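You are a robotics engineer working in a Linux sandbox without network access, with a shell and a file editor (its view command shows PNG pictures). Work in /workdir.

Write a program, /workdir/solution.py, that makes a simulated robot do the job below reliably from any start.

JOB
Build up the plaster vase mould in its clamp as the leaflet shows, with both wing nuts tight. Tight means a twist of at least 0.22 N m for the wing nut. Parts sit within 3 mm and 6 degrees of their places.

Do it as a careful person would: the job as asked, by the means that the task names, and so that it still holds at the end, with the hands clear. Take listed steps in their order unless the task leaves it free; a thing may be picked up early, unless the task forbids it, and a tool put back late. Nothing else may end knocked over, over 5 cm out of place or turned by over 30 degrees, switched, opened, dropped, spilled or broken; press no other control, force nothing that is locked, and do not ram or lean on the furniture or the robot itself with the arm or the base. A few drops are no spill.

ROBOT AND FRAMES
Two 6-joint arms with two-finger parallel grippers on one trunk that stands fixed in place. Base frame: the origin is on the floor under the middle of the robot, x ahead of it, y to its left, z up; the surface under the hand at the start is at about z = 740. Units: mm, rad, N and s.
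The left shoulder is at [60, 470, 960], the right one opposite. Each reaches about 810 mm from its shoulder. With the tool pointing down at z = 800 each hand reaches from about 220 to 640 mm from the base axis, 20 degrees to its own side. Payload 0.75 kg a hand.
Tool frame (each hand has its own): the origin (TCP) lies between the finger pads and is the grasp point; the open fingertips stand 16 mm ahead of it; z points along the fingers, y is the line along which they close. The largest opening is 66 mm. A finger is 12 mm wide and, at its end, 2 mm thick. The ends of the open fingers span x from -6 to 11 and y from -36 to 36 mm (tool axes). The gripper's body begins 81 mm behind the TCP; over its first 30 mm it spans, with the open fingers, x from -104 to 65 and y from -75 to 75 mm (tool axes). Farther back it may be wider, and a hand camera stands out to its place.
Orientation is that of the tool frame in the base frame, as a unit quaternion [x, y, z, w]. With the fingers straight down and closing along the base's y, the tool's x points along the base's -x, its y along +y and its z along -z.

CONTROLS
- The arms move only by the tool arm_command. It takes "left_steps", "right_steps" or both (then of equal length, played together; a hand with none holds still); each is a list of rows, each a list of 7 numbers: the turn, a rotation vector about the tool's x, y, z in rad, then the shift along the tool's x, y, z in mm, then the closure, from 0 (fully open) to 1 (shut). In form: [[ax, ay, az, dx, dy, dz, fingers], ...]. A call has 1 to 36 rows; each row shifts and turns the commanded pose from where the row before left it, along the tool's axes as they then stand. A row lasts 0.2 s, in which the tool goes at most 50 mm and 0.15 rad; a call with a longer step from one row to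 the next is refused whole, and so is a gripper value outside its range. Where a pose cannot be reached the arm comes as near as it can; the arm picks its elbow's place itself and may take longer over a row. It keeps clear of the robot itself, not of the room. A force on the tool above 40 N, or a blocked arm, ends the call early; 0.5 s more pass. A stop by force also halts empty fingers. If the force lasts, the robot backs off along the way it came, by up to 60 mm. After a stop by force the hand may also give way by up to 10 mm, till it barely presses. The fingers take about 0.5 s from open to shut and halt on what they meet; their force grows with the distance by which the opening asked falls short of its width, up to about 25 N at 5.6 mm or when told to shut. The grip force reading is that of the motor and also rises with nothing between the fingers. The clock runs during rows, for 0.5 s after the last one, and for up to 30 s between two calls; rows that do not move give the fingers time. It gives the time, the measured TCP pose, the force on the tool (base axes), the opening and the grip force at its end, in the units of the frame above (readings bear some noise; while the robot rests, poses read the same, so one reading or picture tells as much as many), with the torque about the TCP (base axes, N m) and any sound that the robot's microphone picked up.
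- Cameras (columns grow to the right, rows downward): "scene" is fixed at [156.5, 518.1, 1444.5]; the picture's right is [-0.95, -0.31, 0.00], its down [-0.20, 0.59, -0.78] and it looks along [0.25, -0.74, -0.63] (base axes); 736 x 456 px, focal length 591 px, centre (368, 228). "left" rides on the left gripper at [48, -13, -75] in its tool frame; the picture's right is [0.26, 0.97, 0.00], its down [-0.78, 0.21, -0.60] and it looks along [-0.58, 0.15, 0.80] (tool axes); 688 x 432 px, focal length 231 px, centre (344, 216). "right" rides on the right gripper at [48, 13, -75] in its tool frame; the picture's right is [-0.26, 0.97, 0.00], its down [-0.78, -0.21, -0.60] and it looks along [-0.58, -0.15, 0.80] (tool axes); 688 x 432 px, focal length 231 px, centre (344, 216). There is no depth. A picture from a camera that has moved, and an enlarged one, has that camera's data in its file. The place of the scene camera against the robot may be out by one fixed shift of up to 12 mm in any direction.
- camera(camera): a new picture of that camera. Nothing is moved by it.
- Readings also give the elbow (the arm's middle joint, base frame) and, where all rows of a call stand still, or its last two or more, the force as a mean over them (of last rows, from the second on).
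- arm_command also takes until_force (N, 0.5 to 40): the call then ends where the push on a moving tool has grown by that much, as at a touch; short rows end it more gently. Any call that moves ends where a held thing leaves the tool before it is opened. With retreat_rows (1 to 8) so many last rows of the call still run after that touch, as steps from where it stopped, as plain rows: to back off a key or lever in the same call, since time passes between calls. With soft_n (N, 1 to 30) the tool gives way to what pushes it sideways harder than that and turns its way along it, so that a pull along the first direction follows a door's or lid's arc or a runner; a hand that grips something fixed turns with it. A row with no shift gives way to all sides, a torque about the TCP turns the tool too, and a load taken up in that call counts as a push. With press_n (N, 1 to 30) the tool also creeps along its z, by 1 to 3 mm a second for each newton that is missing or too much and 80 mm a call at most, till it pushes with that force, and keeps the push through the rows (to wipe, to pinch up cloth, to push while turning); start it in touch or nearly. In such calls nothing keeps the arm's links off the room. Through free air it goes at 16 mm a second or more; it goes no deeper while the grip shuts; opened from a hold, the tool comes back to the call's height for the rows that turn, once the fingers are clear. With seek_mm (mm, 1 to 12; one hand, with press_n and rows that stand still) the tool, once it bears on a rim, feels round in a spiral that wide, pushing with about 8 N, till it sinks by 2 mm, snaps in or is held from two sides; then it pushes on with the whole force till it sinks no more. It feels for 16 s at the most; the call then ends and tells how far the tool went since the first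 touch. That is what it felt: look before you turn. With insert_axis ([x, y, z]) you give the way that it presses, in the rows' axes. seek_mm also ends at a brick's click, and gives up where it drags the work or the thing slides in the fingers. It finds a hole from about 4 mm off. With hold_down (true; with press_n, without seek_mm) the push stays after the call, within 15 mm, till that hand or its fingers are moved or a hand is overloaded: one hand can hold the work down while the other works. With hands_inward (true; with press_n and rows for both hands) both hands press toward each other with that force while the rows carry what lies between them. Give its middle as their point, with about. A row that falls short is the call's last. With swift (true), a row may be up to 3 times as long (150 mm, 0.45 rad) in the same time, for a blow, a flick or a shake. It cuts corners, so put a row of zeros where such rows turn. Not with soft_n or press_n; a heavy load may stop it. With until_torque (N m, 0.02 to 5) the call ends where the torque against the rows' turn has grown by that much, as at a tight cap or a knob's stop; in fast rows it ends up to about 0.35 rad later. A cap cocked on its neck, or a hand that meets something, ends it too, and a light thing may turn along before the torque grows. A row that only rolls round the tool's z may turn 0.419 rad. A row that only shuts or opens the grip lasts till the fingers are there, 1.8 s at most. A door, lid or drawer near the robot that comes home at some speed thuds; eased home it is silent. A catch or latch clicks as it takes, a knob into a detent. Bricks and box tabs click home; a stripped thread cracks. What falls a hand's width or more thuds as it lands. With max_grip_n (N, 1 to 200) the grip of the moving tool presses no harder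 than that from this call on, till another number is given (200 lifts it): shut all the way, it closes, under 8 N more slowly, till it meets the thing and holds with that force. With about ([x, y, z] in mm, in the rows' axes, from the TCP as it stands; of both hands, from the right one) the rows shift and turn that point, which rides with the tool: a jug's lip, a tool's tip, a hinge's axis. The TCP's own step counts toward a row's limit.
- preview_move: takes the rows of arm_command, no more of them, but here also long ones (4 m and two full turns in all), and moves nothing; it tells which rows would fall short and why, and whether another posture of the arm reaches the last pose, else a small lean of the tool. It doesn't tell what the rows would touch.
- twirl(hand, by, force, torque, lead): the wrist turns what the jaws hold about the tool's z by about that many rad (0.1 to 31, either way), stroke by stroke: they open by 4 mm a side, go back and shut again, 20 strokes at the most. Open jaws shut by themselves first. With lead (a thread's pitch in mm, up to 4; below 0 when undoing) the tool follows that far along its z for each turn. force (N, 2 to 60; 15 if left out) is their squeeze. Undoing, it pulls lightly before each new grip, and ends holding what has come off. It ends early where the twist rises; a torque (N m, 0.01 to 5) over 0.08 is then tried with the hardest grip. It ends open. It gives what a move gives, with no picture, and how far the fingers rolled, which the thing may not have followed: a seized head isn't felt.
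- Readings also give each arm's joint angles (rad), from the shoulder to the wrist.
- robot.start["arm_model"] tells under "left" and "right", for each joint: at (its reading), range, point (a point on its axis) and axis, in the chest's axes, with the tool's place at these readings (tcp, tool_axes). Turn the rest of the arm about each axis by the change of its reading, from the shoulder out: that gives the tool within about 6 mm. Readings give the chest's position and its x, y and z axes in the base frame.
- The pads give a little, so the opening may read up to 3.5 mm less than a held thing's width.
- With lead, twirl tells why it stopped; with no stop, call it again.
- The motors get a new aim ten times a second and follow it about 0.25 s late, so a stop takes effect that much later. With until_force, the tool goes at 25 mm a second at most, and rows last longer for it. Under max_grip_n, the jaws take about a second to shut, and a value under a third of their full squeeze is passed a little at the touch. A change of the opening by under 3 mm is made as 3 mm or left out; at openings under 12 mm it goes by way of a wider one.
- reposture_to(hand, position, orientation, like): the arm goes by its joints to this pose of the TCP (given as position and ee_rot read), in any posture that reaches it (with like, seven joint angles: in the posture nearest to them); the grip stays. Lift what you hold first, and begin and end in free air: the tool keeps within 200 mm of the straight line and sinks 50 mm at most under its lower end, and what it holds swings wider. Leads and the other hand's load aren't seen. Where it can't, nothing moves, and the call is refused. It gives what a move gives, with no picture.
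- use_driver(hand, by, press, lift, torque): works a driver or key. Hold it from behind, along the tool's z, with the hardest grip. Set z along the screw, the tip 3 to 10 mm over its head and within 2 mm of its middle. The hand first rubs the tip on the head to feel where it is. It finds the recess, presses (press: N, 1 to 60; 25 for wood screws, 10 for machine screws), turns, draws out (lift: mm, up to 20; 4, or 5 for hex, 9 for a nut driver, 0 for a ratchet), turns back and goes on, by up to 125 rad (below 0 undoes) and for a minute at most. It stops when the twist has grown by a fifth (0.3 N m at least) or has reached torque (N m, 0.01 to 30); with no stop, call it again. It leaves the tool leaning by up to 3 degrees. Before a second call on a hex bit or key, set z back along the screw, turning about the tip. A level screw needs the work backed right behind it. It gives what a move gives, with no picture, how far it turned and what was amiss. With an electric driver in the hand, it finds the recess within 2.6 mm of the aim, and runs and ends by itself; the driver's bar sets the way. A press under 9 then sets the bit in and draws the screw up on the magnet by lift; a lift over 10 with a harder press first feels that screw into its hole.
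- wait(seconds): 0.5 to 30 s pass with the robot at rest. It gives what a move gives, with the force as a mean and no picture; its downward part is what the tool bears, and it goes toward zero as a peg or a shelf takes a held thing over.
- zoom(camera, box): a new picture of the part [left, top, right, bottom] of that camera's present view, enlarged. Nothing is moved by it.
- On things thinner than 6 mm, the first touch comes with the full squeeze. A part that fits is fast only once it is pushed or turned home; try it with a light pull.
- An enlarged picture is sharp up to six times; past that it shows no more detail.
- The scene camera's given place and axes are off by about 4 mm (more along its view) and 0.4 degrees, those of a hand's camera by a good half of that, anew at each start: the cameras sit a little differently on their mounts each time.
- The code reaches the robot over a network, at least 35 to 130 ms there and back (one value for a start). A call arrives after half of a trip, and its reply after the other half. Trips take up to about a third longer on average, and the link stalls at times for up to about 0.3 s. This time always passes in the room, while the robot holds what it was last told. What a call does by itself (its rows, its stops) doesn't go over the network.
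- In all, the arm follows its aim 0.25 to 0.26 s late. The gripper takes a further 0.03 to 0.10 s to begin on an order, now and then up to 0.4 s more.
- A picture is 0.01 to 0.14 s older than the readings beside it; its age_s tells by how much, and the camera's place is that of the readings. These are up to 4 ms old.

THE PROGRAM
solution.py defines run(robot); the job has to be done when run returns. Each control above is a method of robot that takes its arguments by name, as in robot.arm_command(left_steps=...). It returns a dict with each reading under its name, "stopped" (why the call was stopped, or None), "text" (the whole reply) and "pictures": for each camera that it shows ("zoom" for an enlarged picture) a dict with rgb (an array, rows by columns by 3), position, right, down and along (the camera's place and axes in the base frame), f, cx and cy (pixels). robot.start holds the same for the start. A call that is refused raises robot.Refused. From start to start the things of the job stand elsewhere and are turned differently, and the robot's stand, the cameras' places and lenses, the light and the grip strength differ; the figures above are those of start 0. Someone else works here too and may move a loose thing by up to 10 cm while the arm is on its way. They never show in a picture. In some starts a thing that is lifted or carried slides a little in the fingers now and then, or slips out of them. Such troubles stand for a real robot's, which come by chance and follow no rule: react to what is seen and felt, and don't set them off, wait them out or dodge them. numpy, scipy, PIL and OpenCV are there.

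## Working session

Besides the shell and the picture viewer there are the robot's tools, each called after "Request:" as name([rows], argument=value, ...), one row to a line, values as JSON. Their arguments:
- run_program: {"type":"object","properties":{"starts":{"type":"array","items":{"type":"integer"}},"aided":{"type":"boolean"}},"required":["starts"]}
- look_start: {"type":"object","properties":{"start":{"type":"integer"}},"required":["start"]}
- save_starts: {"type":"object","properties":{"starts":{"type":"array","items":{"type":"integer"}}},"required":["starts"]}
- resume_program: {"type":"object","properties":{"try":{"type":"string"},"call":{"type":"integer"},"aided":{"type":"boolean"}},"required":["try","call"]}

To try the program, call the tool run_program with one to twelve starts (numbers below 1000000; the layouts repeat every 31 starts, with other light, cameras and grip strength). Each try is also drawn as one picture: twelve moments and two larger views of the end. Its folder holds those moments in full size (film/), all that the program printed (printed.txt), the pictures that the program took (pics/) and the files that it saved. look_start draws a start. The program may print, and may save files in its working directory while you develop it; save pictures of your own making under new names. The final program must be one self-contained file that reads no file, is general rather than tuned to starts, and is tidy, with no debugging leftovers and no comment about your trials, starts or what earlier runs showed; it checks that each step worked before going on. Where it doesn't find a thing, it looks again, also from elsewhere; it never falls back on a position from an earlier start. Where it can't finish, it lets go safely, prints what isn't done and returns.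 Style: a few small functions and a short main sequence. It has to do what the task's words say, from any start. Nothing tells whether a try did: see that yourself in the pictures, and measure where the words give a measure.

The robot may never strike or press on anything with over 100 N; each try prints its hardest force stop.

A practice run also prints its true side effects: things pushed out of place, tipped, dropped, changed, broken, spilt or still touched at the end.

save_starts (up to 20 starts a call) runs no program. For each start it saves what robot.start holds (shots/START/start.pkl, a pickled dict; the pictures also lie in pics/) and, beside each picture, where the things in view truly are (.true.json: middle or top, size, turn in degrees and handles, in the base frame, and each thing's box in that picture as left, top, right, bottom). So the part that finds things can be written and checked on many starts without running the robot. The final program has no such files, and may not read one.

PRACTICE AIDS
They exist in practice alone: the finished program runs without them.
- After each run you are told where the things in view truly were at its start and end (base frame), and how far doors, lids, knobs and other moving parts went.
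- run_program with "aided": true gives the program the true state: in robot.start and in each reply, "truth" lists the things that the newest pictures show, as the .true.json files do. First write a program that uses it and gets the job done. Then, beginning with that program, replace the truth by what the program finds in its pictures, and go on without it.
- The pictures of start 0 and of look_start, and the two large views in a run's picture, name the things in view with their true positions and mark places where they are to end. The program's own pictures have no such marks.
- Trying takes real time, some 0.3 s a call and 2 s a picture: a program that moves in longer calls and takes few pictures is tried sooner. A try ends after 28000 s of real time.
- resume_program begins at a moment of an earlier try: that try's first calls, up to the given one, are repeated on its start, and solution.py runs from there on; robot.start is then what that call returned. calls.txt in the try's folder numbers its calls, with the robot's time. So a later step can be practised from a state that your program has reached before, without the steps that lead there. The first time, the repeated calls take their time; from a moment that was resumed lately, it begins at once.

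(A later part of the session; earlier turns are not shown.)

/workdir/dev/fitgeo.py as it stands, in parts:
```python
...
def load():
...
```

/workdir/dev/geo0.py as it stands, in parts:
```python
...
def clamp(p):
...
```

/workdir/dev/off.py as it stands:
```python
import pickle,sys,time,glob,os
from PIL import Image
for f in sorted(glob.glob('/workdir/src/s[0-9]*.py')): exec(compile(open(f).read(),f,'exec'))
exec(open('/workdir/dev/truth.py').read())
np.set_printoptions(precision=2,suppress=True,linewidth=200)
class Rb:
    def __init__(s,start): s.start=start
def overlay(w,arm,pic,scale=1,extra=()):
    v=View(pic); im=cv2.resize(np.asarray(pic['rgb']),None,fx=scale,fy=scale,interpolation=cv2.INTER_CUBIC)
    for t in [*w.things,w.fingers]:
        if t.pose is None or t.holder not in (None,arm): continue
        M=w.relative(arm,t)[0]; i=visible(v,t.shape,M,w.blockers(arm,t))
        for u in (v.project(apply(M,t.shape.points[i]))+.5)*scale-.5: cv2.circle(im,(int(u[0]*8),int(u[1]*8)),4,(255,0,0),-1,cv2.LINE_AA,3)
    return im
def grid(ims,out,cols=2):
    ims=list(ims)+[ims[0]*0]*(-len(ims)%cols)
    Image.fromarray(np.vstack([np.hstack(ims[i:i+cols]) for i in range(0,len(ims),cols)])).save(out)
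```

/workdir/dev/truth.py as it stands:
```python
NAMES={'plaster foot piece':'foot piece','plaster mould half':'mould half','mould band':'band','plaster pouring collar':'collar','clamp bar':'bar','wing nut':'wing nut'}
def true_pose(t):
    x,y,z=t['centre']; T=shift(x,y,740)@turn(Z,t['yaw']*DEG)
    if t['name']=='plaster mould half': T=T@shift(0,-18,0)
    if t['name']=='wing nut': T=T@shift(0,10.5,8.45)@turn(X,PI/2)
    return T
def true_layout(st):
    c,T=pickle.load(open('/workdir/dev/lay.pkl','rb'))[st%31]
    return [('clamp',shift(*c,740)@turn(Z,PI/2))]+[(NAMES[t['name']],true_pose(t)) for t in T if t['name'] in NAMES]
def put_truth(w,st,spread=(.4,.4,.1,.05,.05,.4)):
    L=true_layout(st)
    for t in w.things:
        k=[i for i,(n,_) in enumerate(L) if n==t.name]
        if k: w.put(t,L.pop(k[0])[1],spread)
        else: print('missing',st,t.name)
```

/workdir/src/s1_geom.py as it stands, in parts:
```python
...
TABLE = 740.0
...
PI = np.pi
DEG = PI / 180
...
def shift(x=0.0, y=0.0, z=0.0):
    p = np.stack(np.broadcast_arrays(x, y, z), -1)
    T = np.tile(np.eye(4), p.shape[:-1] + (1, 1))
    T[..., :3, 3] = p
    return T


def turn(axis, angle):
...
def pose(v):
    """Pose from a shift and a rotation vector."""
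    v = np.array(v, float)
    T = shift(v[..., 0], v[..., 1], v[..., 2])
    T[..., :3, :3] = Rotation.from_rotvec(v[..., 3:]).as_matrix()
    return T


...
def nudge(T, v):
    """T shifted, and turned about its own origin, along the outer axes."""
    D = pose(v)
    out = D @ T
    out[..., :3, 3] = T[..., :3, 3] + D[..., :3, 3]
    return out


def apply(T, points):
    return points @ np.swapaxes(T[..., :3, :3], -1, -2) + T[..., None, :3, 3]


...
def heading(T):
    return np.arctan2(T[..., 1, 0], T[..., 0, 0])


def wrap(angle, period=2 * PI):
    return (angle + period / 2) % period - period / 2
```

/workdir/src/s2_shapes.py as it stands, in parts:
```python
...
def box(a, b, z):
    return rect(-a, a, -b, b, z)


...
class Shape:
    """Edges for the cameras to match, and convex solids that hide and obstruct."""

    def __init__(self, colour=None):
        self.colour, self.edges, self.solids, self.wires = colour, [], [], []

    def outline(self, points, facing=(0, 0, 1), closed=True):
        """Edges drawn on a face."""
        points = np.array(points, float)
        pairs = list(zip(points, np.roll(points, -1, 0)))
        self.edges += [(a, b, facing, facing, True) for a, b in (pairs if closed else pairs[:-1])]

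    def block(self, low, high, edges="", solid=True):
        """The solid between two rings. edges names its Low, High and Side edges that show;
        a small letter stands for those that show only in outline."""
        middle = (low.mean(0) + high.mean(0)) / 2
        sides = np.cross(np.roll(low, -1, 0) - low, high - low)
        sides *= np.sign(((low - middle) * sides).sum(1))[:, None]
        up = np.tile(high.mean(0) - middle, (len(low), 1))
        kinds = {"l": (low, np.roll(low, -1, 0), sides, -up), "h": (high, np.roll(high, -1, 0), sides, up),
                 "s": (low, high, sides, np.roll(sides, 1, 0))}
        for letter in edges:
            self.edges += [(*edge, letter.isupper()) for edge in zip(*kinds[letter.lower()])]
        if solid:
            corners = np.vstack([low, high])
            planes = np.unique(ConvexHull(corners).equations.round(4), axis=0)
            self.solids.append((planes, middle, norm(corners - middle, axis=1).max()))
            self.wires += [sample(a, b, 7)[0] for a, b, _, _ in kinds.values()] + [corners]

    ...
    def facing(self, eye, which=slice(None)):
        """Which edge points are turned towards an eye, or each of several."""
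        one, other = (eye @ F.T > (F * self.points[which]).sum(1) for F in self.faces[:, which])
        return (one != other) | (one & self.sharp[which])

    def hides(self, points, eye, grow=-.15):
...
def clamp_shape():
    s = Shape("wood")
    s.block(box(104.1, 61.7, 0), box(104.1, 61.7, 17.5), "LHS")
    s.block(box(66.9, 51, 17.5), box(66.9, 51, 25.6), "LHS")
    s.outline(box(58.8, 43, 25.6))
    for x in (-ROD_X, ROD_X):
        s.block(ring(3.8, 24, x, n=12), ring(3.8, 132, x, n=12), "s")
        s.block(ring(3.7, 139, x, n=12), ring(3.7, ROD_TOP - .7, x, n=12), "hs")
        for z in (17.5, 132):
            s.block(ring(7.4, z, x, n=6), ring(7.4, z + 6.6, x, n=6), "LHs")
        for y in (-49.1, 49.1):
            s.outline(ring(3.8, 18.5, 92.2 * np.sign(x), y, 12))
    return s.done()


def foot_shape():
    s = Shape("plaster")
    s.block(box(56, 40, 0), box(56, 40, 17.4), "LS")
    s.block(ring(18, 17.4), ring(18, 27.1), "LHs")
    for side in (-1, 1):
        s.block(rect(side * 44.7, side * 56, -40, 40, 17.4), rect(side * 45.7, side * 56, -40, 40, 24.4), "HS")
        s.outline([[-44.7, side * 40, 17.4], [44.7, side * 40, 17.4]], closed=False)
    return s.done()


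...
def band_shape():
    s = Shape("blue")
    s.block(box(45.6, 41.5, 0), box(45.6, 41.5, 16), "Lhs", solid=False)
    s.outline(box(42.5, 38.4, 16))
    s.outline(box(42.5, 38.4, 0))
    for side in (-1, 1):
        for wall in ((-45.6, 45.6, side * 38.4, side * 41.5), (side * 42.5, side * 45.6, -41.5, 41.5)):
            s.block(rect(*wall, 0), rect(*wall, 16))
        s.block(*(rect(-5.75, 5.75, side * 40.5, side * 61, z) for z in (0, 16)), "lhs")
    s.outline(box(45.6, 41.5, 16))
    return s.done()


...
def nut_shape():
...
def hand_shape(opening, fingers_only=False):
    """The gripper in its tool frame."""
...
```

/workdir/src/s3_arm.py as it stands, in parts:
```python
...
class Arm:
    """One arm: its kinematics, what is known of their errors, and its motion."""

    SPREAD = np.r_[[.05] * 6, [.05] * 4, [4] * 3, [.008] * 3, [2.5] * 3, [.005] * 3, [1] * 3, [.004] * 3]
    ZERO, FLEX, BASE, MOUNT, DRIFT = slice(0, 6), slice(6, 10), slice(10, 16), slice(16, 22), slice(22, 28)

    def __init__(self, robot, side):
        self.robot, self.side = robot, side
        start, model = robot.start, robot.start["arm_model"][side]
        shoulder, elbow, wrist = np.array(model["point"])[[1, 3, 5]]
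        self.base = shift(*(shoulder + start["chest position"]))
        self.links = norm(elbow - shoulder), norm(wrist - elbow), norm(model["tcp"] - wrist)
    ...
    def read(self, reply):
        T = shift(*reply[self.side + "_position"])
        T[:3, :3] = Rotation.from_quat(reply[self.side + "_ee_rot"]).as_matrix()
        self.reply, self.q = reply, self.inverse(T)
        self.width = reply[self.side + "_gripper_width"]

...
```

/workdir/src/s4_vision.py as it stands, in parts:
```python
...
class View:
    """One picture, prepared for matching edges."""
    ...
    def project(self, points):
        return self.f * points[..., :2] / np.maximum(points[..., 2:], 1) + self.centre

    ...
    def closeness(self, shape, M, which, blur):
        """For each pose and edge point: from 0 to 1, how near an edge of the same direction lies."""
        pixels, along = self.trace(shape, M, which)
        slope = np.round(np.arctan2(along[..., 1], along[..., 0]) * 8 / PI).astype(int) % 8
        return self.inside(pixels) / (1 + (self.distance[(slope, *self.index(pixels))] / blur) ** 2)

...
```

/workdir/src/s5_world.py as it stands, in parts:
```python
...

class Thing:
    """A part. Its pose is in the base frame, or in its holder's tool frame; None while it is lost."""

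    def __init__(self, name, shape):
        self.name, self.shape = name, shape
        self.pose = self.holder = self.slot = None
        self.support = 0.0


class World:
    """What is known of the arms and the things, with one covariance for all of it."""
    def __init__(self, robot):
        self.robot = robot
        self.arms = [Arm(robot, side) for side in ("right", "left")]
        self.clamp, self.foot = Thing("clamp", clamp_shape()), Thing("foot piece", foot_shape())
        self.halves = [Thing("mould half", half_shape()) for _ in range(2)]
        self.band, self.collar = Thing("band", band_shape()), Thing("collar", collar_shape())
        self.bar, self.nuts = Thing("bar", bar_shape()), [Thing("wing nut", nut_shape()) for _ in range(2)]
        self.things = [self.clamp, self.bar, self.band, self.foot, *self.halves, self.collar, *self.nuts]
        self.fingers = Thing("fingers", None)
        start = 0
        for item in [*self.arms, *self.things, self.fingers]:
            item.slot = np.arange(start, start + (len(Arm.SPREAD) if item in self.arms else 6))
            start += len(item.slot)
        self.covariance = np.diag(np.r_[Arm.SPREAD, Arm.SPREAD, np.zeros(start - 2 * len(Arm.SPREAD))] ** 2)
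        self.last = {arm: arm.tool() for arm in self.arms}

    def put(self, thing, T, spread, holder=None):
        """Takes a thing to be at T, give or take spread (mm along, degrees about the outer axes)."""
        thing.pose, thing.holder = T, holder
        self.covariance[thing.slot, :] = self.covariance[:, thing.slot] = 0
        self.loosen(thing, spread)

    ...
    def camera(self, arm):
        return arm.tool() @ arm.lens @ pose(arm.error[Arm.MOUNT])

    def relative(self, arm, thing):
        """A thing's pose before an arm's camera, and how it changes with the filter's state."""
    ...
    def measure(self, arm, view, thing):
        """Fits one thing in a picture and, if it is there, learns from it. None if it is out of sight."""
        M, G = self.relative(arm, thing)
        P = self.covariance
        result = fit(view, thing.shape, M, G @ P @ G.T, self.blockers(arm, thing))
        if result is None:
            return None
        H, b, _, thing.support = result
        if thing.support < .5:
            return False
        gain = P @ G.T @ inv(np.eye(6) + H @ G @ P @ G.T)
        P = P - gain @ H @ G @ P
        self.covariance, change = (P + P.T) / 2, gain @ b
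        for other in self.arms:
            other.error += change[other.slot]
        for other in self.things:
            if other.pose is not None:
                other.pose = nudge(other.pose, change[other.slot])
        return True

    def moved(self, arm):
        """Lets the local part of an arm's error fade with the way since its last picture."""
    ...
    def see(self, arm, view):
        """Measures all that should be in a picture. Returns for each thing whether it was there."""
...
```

View /tmp/a.png

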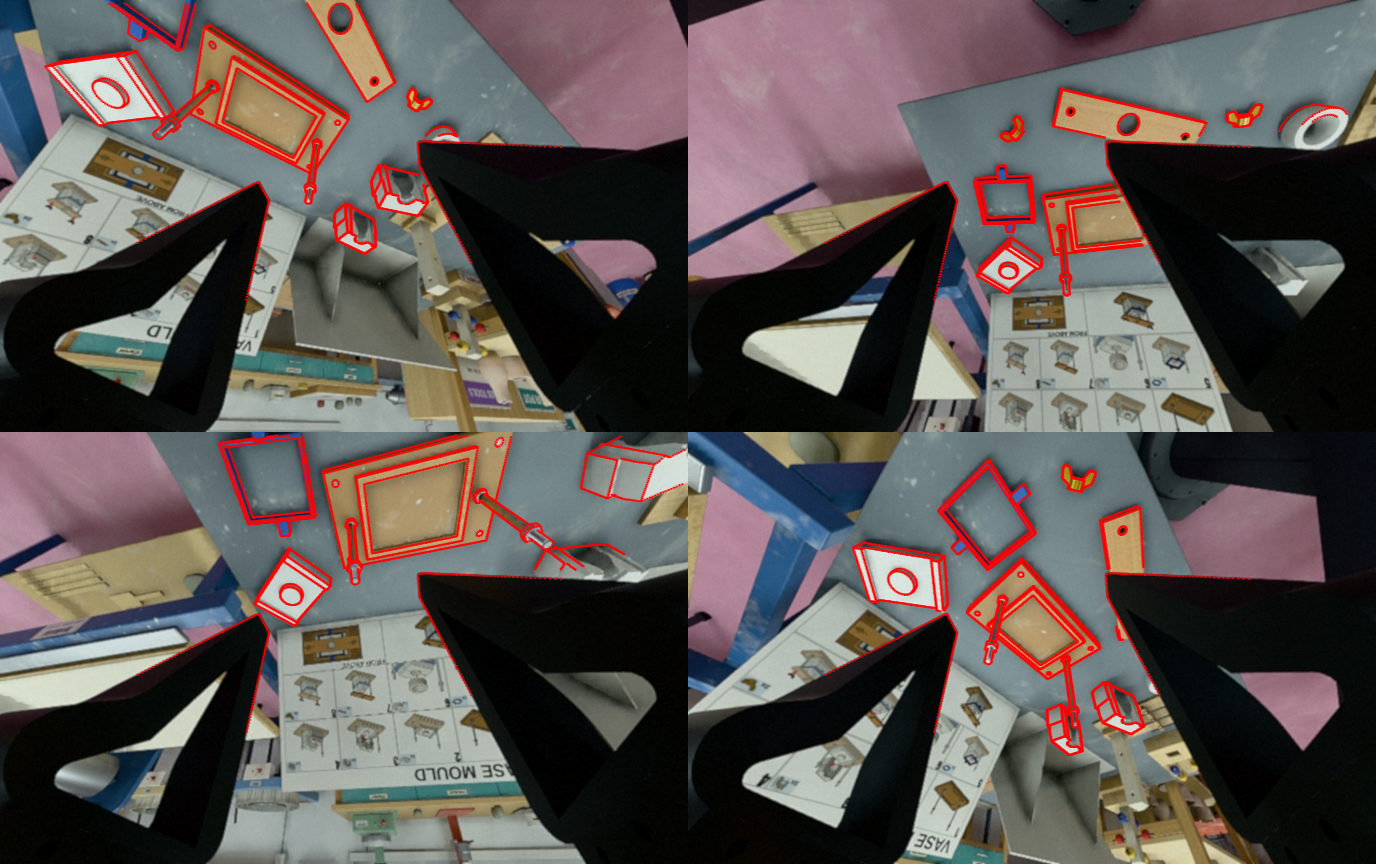

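```bash
cd /workdir && python3 - <<'EOF'
import re
p='src/s2_shapes.py'; s=open(p).read()
s=s.replace('''    def block(self, low, high, edges="", solid=True):
        """The solid between two rings. edges names its Low, High and Side edges that show;
        a small letter stands for those that show only in outline."""''','''    def block(self, low, high, edges="", solid=True, hole=False):
        """The solid between two rings. edges names its Low, High and Side edges that show;
        a small letter stands for those that show only in outline."""''')
s=s.replace('''sides *= np.sign(((low - middle) * sides).sum(1))[:, None]''','''sides *= np.sign(((low - middle) * sides).sum(1))[:, None] * (-1 if hole else 1)''')
s=s.replace('''        if solid:
            corners''','''        if solid and not hole:
            corners''')
s=s.replace('''"Lhs", solid=False)
    s.outline(box(42.5, 38.4, 16))
    s.outline(box(42.5, 38.4, 0))
''','''"lhs", solid=False)
    s.block(box(42.5, 38.4, 0), box(42.5, 38.4, 16), "lh", hole=True)
''').replace('''    s.outline(box(45.6, 41.5, 16))
''','')
open(p,'w').write(s)
p='src/s3_arm.py'; s=open(p).read()
s=s.replace("[.008] * 3, [2.5] * 3, [.005] * 3","[.008] * 3, 1.8, 1.8, 4, [.005] * 3"); open(p,'w').write(s)
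EOF
cat > /tmp/c.py <<'EOF'
exec(open('/workdir/dev/off.py').read())
C=pickle.load(open('/tmp/cams.pkl','rb')); F={}
for st in C:
    L=pickle.load(open(f'/workdir/runs/009_start{st}/log.pkl','rb')); w=World(Rb(L['start'])); tabs=[]
    for (side,q,width,cam,tool,poses),(_,_,_,pic) in zip(C[st],L['pics']):
        v=View(pic); u=np.mgrid[2:688:3,2:432:3].reshape(2,-1).T; d=np.c_[(u-v.centre)/v.f,np.ones(len(u))]@cam[:3,:3].T
        P=cam[:3,3]+d*((740-cam[2,3])/np.minimum(d[:,2],-1e-3))[:,None]; c=poses[0][:3,3]
        ok=(abs(P[:,0]-c[0]+25)<170)&(abs(P[:,1]-c[1]-25)<280)&~hand_shape(66,True).hides(apply(inv(tool),P),(inv(tool)@cam)[:3,3],2)
        rgb=v.rgb[u[:,1],u[:,0]]; tab=np.median(rgb[ok],0); tabs.append(tab); l=np.log(rgb/tab); f=np.c_[l.mean(1),l[:,0]-l[:,2],l[:,1]-(l[:,0]+l[:,2])/2]
        free=ok.copy()
        for t,T in zip(w.things,poses):
            a=(apply(inv(T),P),(inv(T)@cam)[:3,3]); m=t.shape.hides(*a,-1)&ok; free&=~t.shape.hides(*a,3)
            F.setdefault(t.shape.colour,{}).setdefault(st,[]).append(f[m])
        F.setdefault('table',{}).setdefault(st,[]).append(f[free])
    print(st,np.array(tabs).round()[[0,1,2,4,5]].tolist())
for k in F:
    print(k)
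    for st in list(F[k])[:7]:
        f=np.vstack(F[k][st]); print('  ',st,np.percentile(f,[10,30,50,90],axis=0).T.ravel())
EOF
export OMP_NUM_THREADS=1 OPENBLAS_NUM_THREADS=1; python3 /tmp/c.py
```

```text
17 [[120.0, 134.0, 129.0], [116.0, 130.0, 126.0], [118.0, 132.0, 120.0], [143.0, 163.0, 159.0], [131.0, 152.0, 151.0]]
1 [[145.0, 152.0, 134.0], [144.0, 153.0, 139.0], [161.0, 167.0, 146.0], [156.0, 162.0, 148.0], [147.0, 156.0, 143.0]]
3 [[145.0, 146.0, 130.0], [138.0, 141.0, 126.0], [174.0, 174.0, 147.0], [158.0, 168.0, 152.0], [155.0, 169.0, 160.0]]
5 [[130.0, 139.0, 123.0], [129.0, 140.0, 128.0], [132.0, 143.0, 134.0], [136.0, 137.0, 120.0], [135.0, 140.0, 124.0]]
6 [[118.0, 136.0, 134.0], [113.0, 131.0, 130.0], [126.0, 143.0, 137.0], [138.0, 157.0, 150.0], [134.0, 155.0, 157.0]]
7 [[158.0, 170.0, 156.0], [160.0, 173.0, 166.0], [165.0, 177.0, 167.0], [144.0, 148.0, 137.0], [149.0, 160.0, 152.0]]
9 [[144.0, 165.0, 168.0], [137.0, 157.0, 163.0], [133.0, 153.0, 163.0], [125.0, 136.0, 128.0], [112.0, 126.0, 130.0]]
10 [[96.0, 103.0, 94.0], [90.0, 98.0, 93.0], [117.0, 124.0, 112.0], [154.0, 165.0, 147.0], [153.0, 165.0, 152.0]]
11 [[158.0, 166.0, 152.0], [160.0, 168.0, 156.0], [183.0, 191.0, 184.0], [141.0, 146.0, 133.0], [143.0, 153.0, 150.0]]
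12 [[130.0, 137.0, 122.0], [113.0, 123.0, 116.0], [137.0, 144.0, 127.0], [127.0, 148.0, 138.0], [136.0, 160.0, 151.0]]
14 [[144.0, 146.0, 127.0], [131.0, 137.0, 120.0], [141.0, 146.0, 132.0], [141.0, 135.0, 110.0], [133.0, 132.0, 109.0]]
19 [[123.0, 135.0, 129.0], [114.0, 126.0, 127.0], [134.0, 145.0, 137.0], [147.0, 159.0, 154.0], [151.0, 166.0, 167.0]]
wood
   17 [-0.37 -0.01  0.08  0.21  0.43  0.53  0.58  0.7  -0.02  0.01  0.02  0.05]
   1 [-0.36 -0.01  0.07  0.18  0.4   0.51  0.56  0.68 -0.    0.01  0.02  0.06]
   3 [-0.33  0.    0.07  0.17  0.43  0.54  0.6   0.71 -0.    0.02  0.03  0.06]
   5 [-0.3  -0.01  0.09  0.22  0.46  0.56  0.62  0.77 -0.    0.02  0.04  0.08]
   6 [-0.42 -0.01  0.07  0.19  0.44  0.54  0.6   0.73 -0.    0.01  0.03  0.06]
   7 [-0.35 -0.04  0.05  0.17  0.39  0.51  0.57  0.7   0.    0.03  0.04  0.07]
   9 [-0.32 -0.03  0.06  0.22  0.42  0.53  0.6   0.77 -0.    0.02  0.03  0.08]
blue
   17 [-1.16 -0.8  -0.45 -0.2  -1.8  -1.4  -1.17 -0.81 -0.08 -0.05 -0.02  0.19]
   1 [-1.2  -0.88 -0.58 -0.19 -1.86 -1.58 -1.18 -0.74 -0.1  -0.07 -0.02  0.22]
   3 [-1.3  -0.91 -0.47 -0.28 -2.21 -1.37 -1.21 -0.88 -0.08 -0.06 -0.01  0.35]
   5 [-1.23 -0.93 -0.53 -0.17 -2.36 -1.78 -1.39 -0.86 -0.1  -0.02  0.05  0.41]
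   6 [-1.46 -1.1  -0.58 -0.16 -2.42 -1.8  -1.31 -0.75 -0.08 -0.01  0.04  0.5 ]
   7 [-1.03 -0.74 -0.36 -0.03 -1.85 -1.15 -0.95 -0.56 -0.1  -0.09 -0.07  0.21]
   9 [-1.29 -1.02 -0.7  -0.21 -2.36 -2.01 -1.57 -0.86 -0.06  0.    0.11  0.42]
plaster
   17 [-0.5  -0.06  0.21  0.55 -0.02  0.02  0.04  0.09 -0.06 -0.04 -0.03 -0.01]
   1 [-0.19  0.07  0.31  0.47 -0.03 -0.    0.03  0.08 -0.05 -0.04 -0.03 -0.01]
   3 [-0.35  0.06  0.38  0.5  -0.04 -0.    0.03  0.09 -0.08 -0.05 -0.03 -0.01]
   5 [-0.25  0.07  0.43  0.63 -0.03  0.    0.03  0.1  -0.05 -0.04 -0.03 -0.01]
   6 [-0.27  0.05  0.41  0.56  0.01  0.04  0.06  0.09 -0.04 -0.04 -0.03 -0.01]
   7 [-0.17  0.1   0.37  0.45 -0.03  0.01  0.03  0.08 -0.04 -0.03 -0.02 -0.  ]
   9 [-0.51 -0.01  0.35  0.56 -0.06 -0.01  0.06  0.12 -0.05 -0.04 -0.02 -0.  ]
brass
   17 [-0.55 -0.31 -0.15  0.25  0.7   0.95  1.16  1.83  0.13  0.23  0.31  0.6 ]
   1 [-1.06 -0.68 -0.34  0.27  0.31  0.68  1.06  2.35  0.01  0.13  0.28  0.81]
   3 [-1.17 -0.72 -0.4   0.23  0.55  1.06  1.41  2.43  0.09  0.28  0.43  0.9 ]
   5 [-0.92 -0.44 -0.12  0.26  0.58  0.95  1.19  2.04  0.11  0.24  0.34  0.69]
   6 [-1.3  -0.7  -0.39  0.4   0.46  0.87  1.19  2.    0.06  0.21  0.33  0.67]
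   7 [-0.72 -0.31 -0.02  0.34  0.3   0.41  0.81  1.78  0.01  0.05  0.19  0.6 ]
   9 [-1.46 -1.06 -0.55  0.25  0.84  1.3   1.53  2.6   0.19  0.37  0.46  0.95]
table
   17 [-0.19 -0.05  0.    0.08 -0.15 -0.1  -0.08 -0.04 -0.05 -0.03 -0.02 -0.01]
   1 [-0.21 -0.06 -0.01  0.09 -0.12 -0.1  -0.08 -0.05 -0.03 -0.02 -0.02 -0.01]
   3 [-0.18 -0.06 -0.01  0.09 -0.12 -0.1  -0.07 -0.04 -0.03 -0.03 -0.02 -0.01]
   5 [-0.26 -0.08 -0.    0.13 -0.16 -0.12 -0.1  -0.02 -0.04 -0.03 -0.02 -0.  ]
   6 [-0.22 -0.07 -0.01  0.1  -0.13 -0.1  -0.08 -0.04 -0.03 -0.02 -0.02 -0.01]
   7 [-0.16 -0.06 -0.01  0.1  -0.14 -0.1  -0.08 -0.03 -0.02 -0.02 -0.01 -0.  ]
   9 [-0.21 -0.06 -0.    0.13 -0.17 -0.09 -0.06 -0.02 -0.03 -0.02 -0.02  0.  ]
```

```bash
cd /workdir && python3 - <<'EOF'
p='src/s5_world.py'; s=open(p).read()
s=s.replace('''            return False
        gain = P @ G.T''','''            return False
        self.learn(G, H, b)
        return True

    def learn(self, G, H, b):
        P = self.covariance
        gain = P @ G.T''').replace('''nudge(other.pose, change[other.slot])
        return True
''','''nudge(other.pose, change[other.slot])
''').replace('''        P = self.covariance
        result = fit(view, thing.shape, M, G @ P @ G.T,''','''        result = fit(view, thing.shape, M, G @ self.covariance @ G.T,''')
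s=s.replace('''    def __init__(self, name, shape):
        self.name, self.shape = name, shape
''','''    def __init__(self, name, shape, rests=(np.eye(4),)):
        self.name, self.shape, self.rests = name, shape, rests
''').replace('''[Thing("wing nut", nut_shape()) for _ in range(2)]''','''[Thing("wing nut", nut_shape(), [LYING]) for _ in range(2)]''')
s=s.replace('''class Thing:''','''LYING = shift(z=8.45) @ turn(X, PI / 2)


class Thing:''')
open(p,'w').write(s)
EOF
cat > src/s6_search.py <<'EOF'

# ----------------------------------------------------------------- search

class Shot:
    """A picture with its camera's pose, split by colour for searching."""

    def __init__(self, world, arm, view, zone):
        self.view, self.back = view, inv(world.camera(arm))
        self.hand = hand_shape(arm.width, True), self.back @ arm.tool(), 1.5
        self.open = ~self.cover(*self.hand[:2])
        table = view.project(apply(self.back, lattice(zone, 10, TABLE)))
        table = view.index(table[view.inside(table) & self.open[view.index(table)]])
        level = np.median(view.rgb[table], 0) if len(table[0]) else view.rgb.mean((0, 1))
        r, g, b = np.moveaxis(np.log(view.rgb / level), 2, 0)
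        warm, green = r - b, g - (r + b) / 2
        self.colours = {"blue": warm < -.5, "wood": (abs(warm - .62) < .33) & (green < .13),
                        "brass": (warm > .5) & (green > .14), "plaster": (r + g + b > .6) & (abs(warm) < .22)}

    def cover(self, shape, M):
        mask = np.zeros(self.view.size[::-1], np.uint8)
        for corners in shape.corners:
            pixels = self.view.project(apply(M, corners)).clip(-9999, 9999)
            cv2.fillConvexPoly(mask, cv2.convexHull(np.int32(pixels.round())), 1)
        return cv2.dilate(mask, np.ones((5, 5))) > 0

    def focus(self, colour, known):
        """Prepares a search for a colour, leaving out the known things that have it."""
        self.free = self.open.copy()
        for thing in known:
            if thing.shape.colour == colour:
                self.free &= ~self.cover(thing.shape, self.back @ thing.pose)
        self.mask = self.colours[colour] & self.free
        self.near = cv2.dilate(np.uint8(self.mask), np.ones((7, 7))) > 0

    def votes(self, shape, T, count, blur):
        """For each pose: how many of some edge points find an edge of the right colour, and how many could."""
        M, which = self.back @ T, slice(count)
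        eyes = -np.einsum("kji,kj->ki", M[:, :3, :3], M[:, :3, 3])
        pixels = self.view.project(apply(M, shape.points[which]))
        index = self.view.index(pixels)
        shown = shape.facing(eyes, which) & self.view.inside(pixels) & self.free[index]
        found = self.view.closeness(shape, M, which, blur) * (.4 + .6 * self.near[index])
        return np.array([(found * shown).sum(1), shown.sum(1)])


def lattice(zone, step, z):
    (x0, y0), (x1, y1) = zone
    x, y = np.mgrid[x0:x1:step, y0:y1:step]
    return np.c_[x.ravel(), y.ravel(), np.full(x.size, z)]


def likely_places(shape, rest, shots, zone):
    """Poses on the table at which the pictures show enough of a thing's colour."""
    centre, step = apply(rest, shape.middle[None])[0], np.clip(shape.radius / 6, 4, 9)
    points = lattice(zone, step, TABLE + min(apply(rest, shape.wire)[:, 2].max(), shape.top))
    coloured, shown = np.zeros((2, len(points)))
    for shot in shots:
        pixels = shot.view.project(apply(shot.back, points))
        inside, index = shot.view.inside(pixels), shot.view.index(pixels)
        coloured, shown = coloured + (inside & shot.mask[index]), shown + (inside & shot.free[index])
    share = (coloured / (shown + .3)).reshape(len(np.unique(points[:, 0])), -1)
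    share = cv2.GaussianBlur(share, (0, 0), .4 * shape.radius / step).ravel()
    best = np.argsort(-share)[:400]
    x, y, _ = points[best[share[best] > .4 * share.max()]].T
    yaws = np.linspace(0, 2 * PI, int(max(24, shape.radius / 1.8)), endpoint=False)
    return (shift(x, y, TABLE)[:, None] @ turn(Z, yaws) @ shift(*-centre[:2]) @ rest).reshape(-1, 4, 4)


def search(world, thing, shots, zone):
    """The pose on the table that explains the pictures best, and its score from 0 to 1."""
    shape, random = thing.shape, np.random.default_rng(0)
    for shot in shots:
        shot.focus(shape.colour, [t for t in world.things if t.pose is not None and not t.holder])
    T = np.concatenate([likely_places(shape, rest, shots, zone) for rest in thing.rests])
    if not len(T):
        return None, 0
    for count, blur, keep, step in ((60, 3, 150, 3), (100, 2, 40, 1.5), (200, 1.5, 10, .8), (400, 1.2, 1, 0)):
        found, shown = sum(shot.votes(shape, T, count, blur) for shot in shots)
        score = found / (shown + .06 * count)
        best = np.argsort(-score)[:keep]
        steps = random.normal(size=(16, len(best), 6)) * step * [1, 1, 0, 0, 0, 1.5 / shape.radius]
        T = np.concatenate([T[best], *nudge(T[best][None] + 0 * steps[..., :1, None], steps)])
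    return T[0], score.max()

EOF
python3 - <<'EOF'
p='/workdir/src/s2_shapes.py'; s=open(p).read()
s=s.replace('''    def __init__(self, colour=None):
        self.colour, self.edges, self.solids, self.wires = colour, [], [], []
''','''    def __init__(self, colour=None, top=np.inf):
        self.colour, self.top = colour, top
        self.edges, self.solids, self.corners, self.wires = [], [], [], []
''').replace('''            self.wires += [''','''            self.corners.append(corners)
            self.wires += [''').replace('''    s = Shape("wood")
    s.block(box(104.1''','''    s = Shape("wood", top=18)
    s.block(box(104.1''').replace('''    s = Shape("plaster")
    s.block(box(56''','''    s = Shape("plaster", top=18)
    s.block(box(56''')
open(p,'w').write(s)
EOF
cat >> dev/truth.py <<'EOF'
def pose_error(name,T,st):
    best=None
    for n,U in true_layout(st):
        if n!=name: continue
        d=(T[:3,3]-U[:3,3]); y=wrap(heading(T)-heading(U),{'mould half':2*PI,'wing nut':2*PI,'collar':1e-6}.get(name,PI))
        if best is None or norm(d)<best[0]: best=(norm(d),y/DEG)
    return best
EOF
cat > /tmp/t.py <<'EOF'
exec(open('/workdir/dev/off.py').read())
ims=[]
for st in map(int,sys.argv[1:]):
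    L=pickle.load(open(f'/workdir/runs/009_start{st}/log.pkl','rb')); w=World(Rb(L['start'])); t0=time.time(); shots=[]; out=''
    zone=np.array([[300,-300],[700,250.]])
    for k,(side,q,width,pic) in enumerate(L['pics']):
        arm=w.arms[side=='left']; arm.q,arm.width=q,width; v=View(pic); w.moved(arm)
        if w.clamp.pose is None:
            w.see(arm,v)
            T,sc=search(w,w.clamp,[Shot(w,arm,v,zone)],zone); out+='clamp %.2f '%sc
            w.put(w.clamp,T,[40,40,.1,.05,.05,10]); w.learn(w.relative(arm,w.clamp)[1],np.diag(np.array([6,6,1e3,9,9,.04])**-2.),np.zeros(6))
        seen=w.see(arm,v); out+='%d '%(100*w.clamp.support) if seen[w.clamp] is not None else '- '
        zone=w.clamp.pose[:2,3]+[[-240,-320],[190,320]]
        if seen[w.clamp] and k not in (3,7): shots.append(Shot(w,arm,v,zone))
    out+='err %.1f %.1f t%.0f|'%(*pose_error('clamp',w.clamp.pose,st),time.time()-t0)
    for t in w.things[1:]:
        T,sc=search(w,t,shots,zone); w.put(t,T,[3,3,.1,.05,.05,3]); out+=' %s %.2f %.0f %.0f |'%(t.name[:4],sc,*pose_error(t.name,T,st))
    out+=' false:'
    for t in w.things[1:]:
        if t in (w.halves[1],w.nuts[1]): continue
        T,sc=search(w,t,shots,zone); out+=' %.2f'%sc
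    print(st,out,round(time.time()-t0))
EOF
export OMP_NUM_THREADS=1 OPENBLAS_NUM_THREADS=1; (python3 /tmp/t.py 17 1 3 5 6 7 > /tmp/o1 2>&1 &  python3 /tmp/t.py 9 10 11 12 14 19 >/tmp/o2 2>&1; wait); cat /tmp/o1 /tmp/o2
```

```text
Traceback (most recent call last):
  File "/tmp/t.py", line 10, in <module>
    T,sc=search(w,w.clamp,[Shot(w,arm,v,zone)],zone); out+='clamp %.2f '%sc
         ~~~~~~^^^^^^^^^^^^^^^^^^^^^^^^^^^^^^^^^^^^^
  File "/workdir/src/s6_search.py", line 82, in search
    T = np.concatenate([T[best], *nudge(T[best][None] + 0 * steps[..., :1, None], steps)])
                                  ~~~~~^^^^^^^^^^^^^^^^^^^^^^^^^^^^^^^^^^^^^^^^^^^^^^^^^
  File "/workdir/src/s1_geom.py", line 59, in nudge
    D = pose(v)
  File "/workdir/src/s1_geom.py", line 48, in pose
    T[..., :3, :3] = Rotation.from_rotvec(v[..., 3:]).as_matrix()
                     ~~~~~~~~~~~~~~~~~~~~^^^^^^^^^^^^
  File "scipy/spatial/transform/_rotation.pyx", line 1280, in scipy.spatial.transform._rotation.Rotation.from_rotvec
ValueError: Expected `rot_vec` to have shape (3,) or (N, 3), got (16, 150, 3)
Traceback (most recent call last):
  File "/tmp/t.py", line 10, in <module>
    T,sc=search(w,w.clamp,[Shot(w,arm,v,zone)],zone); out+='clamp %.2f '%sc
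         ~~~~~~^^^^^^^^^^^^^^^^^^^^^^^^^^^^^^^^^^^^^
  File "/workdir/src/s6_search.py", line 82, in search
    T = np.concatenate([T[best], *nudge(T[best][None] + 0 * steps[..., :1, None], steps)])
                                  ~~~~~^^^^^^^^^^^^^^^^^^^^^^^^^^^^^^^^^^^^^^^^^^^^^^^^^
  File "/workdir/src/s1_geom.py", line 59, in nudge
    D = pose(v)
  File "/workdir/src/s1_geom.py", line 48, in pose
    T[..., :3, :3] = Rotation.from_rotvec(v[..., 3:]).as_matrix()
                     ~~~~~~~~~~~~~~~~~~~~^^^^^^^^^^^^
  File "scipy/spatial/transform/_rotation.pyx", line 1280, in scipy.spatial.transform._rotation.Rotation.from_rotvec
ValueError: Expected `rot_vec` to have shape (3,) or (N, 3), got (16, 150, 3)
```

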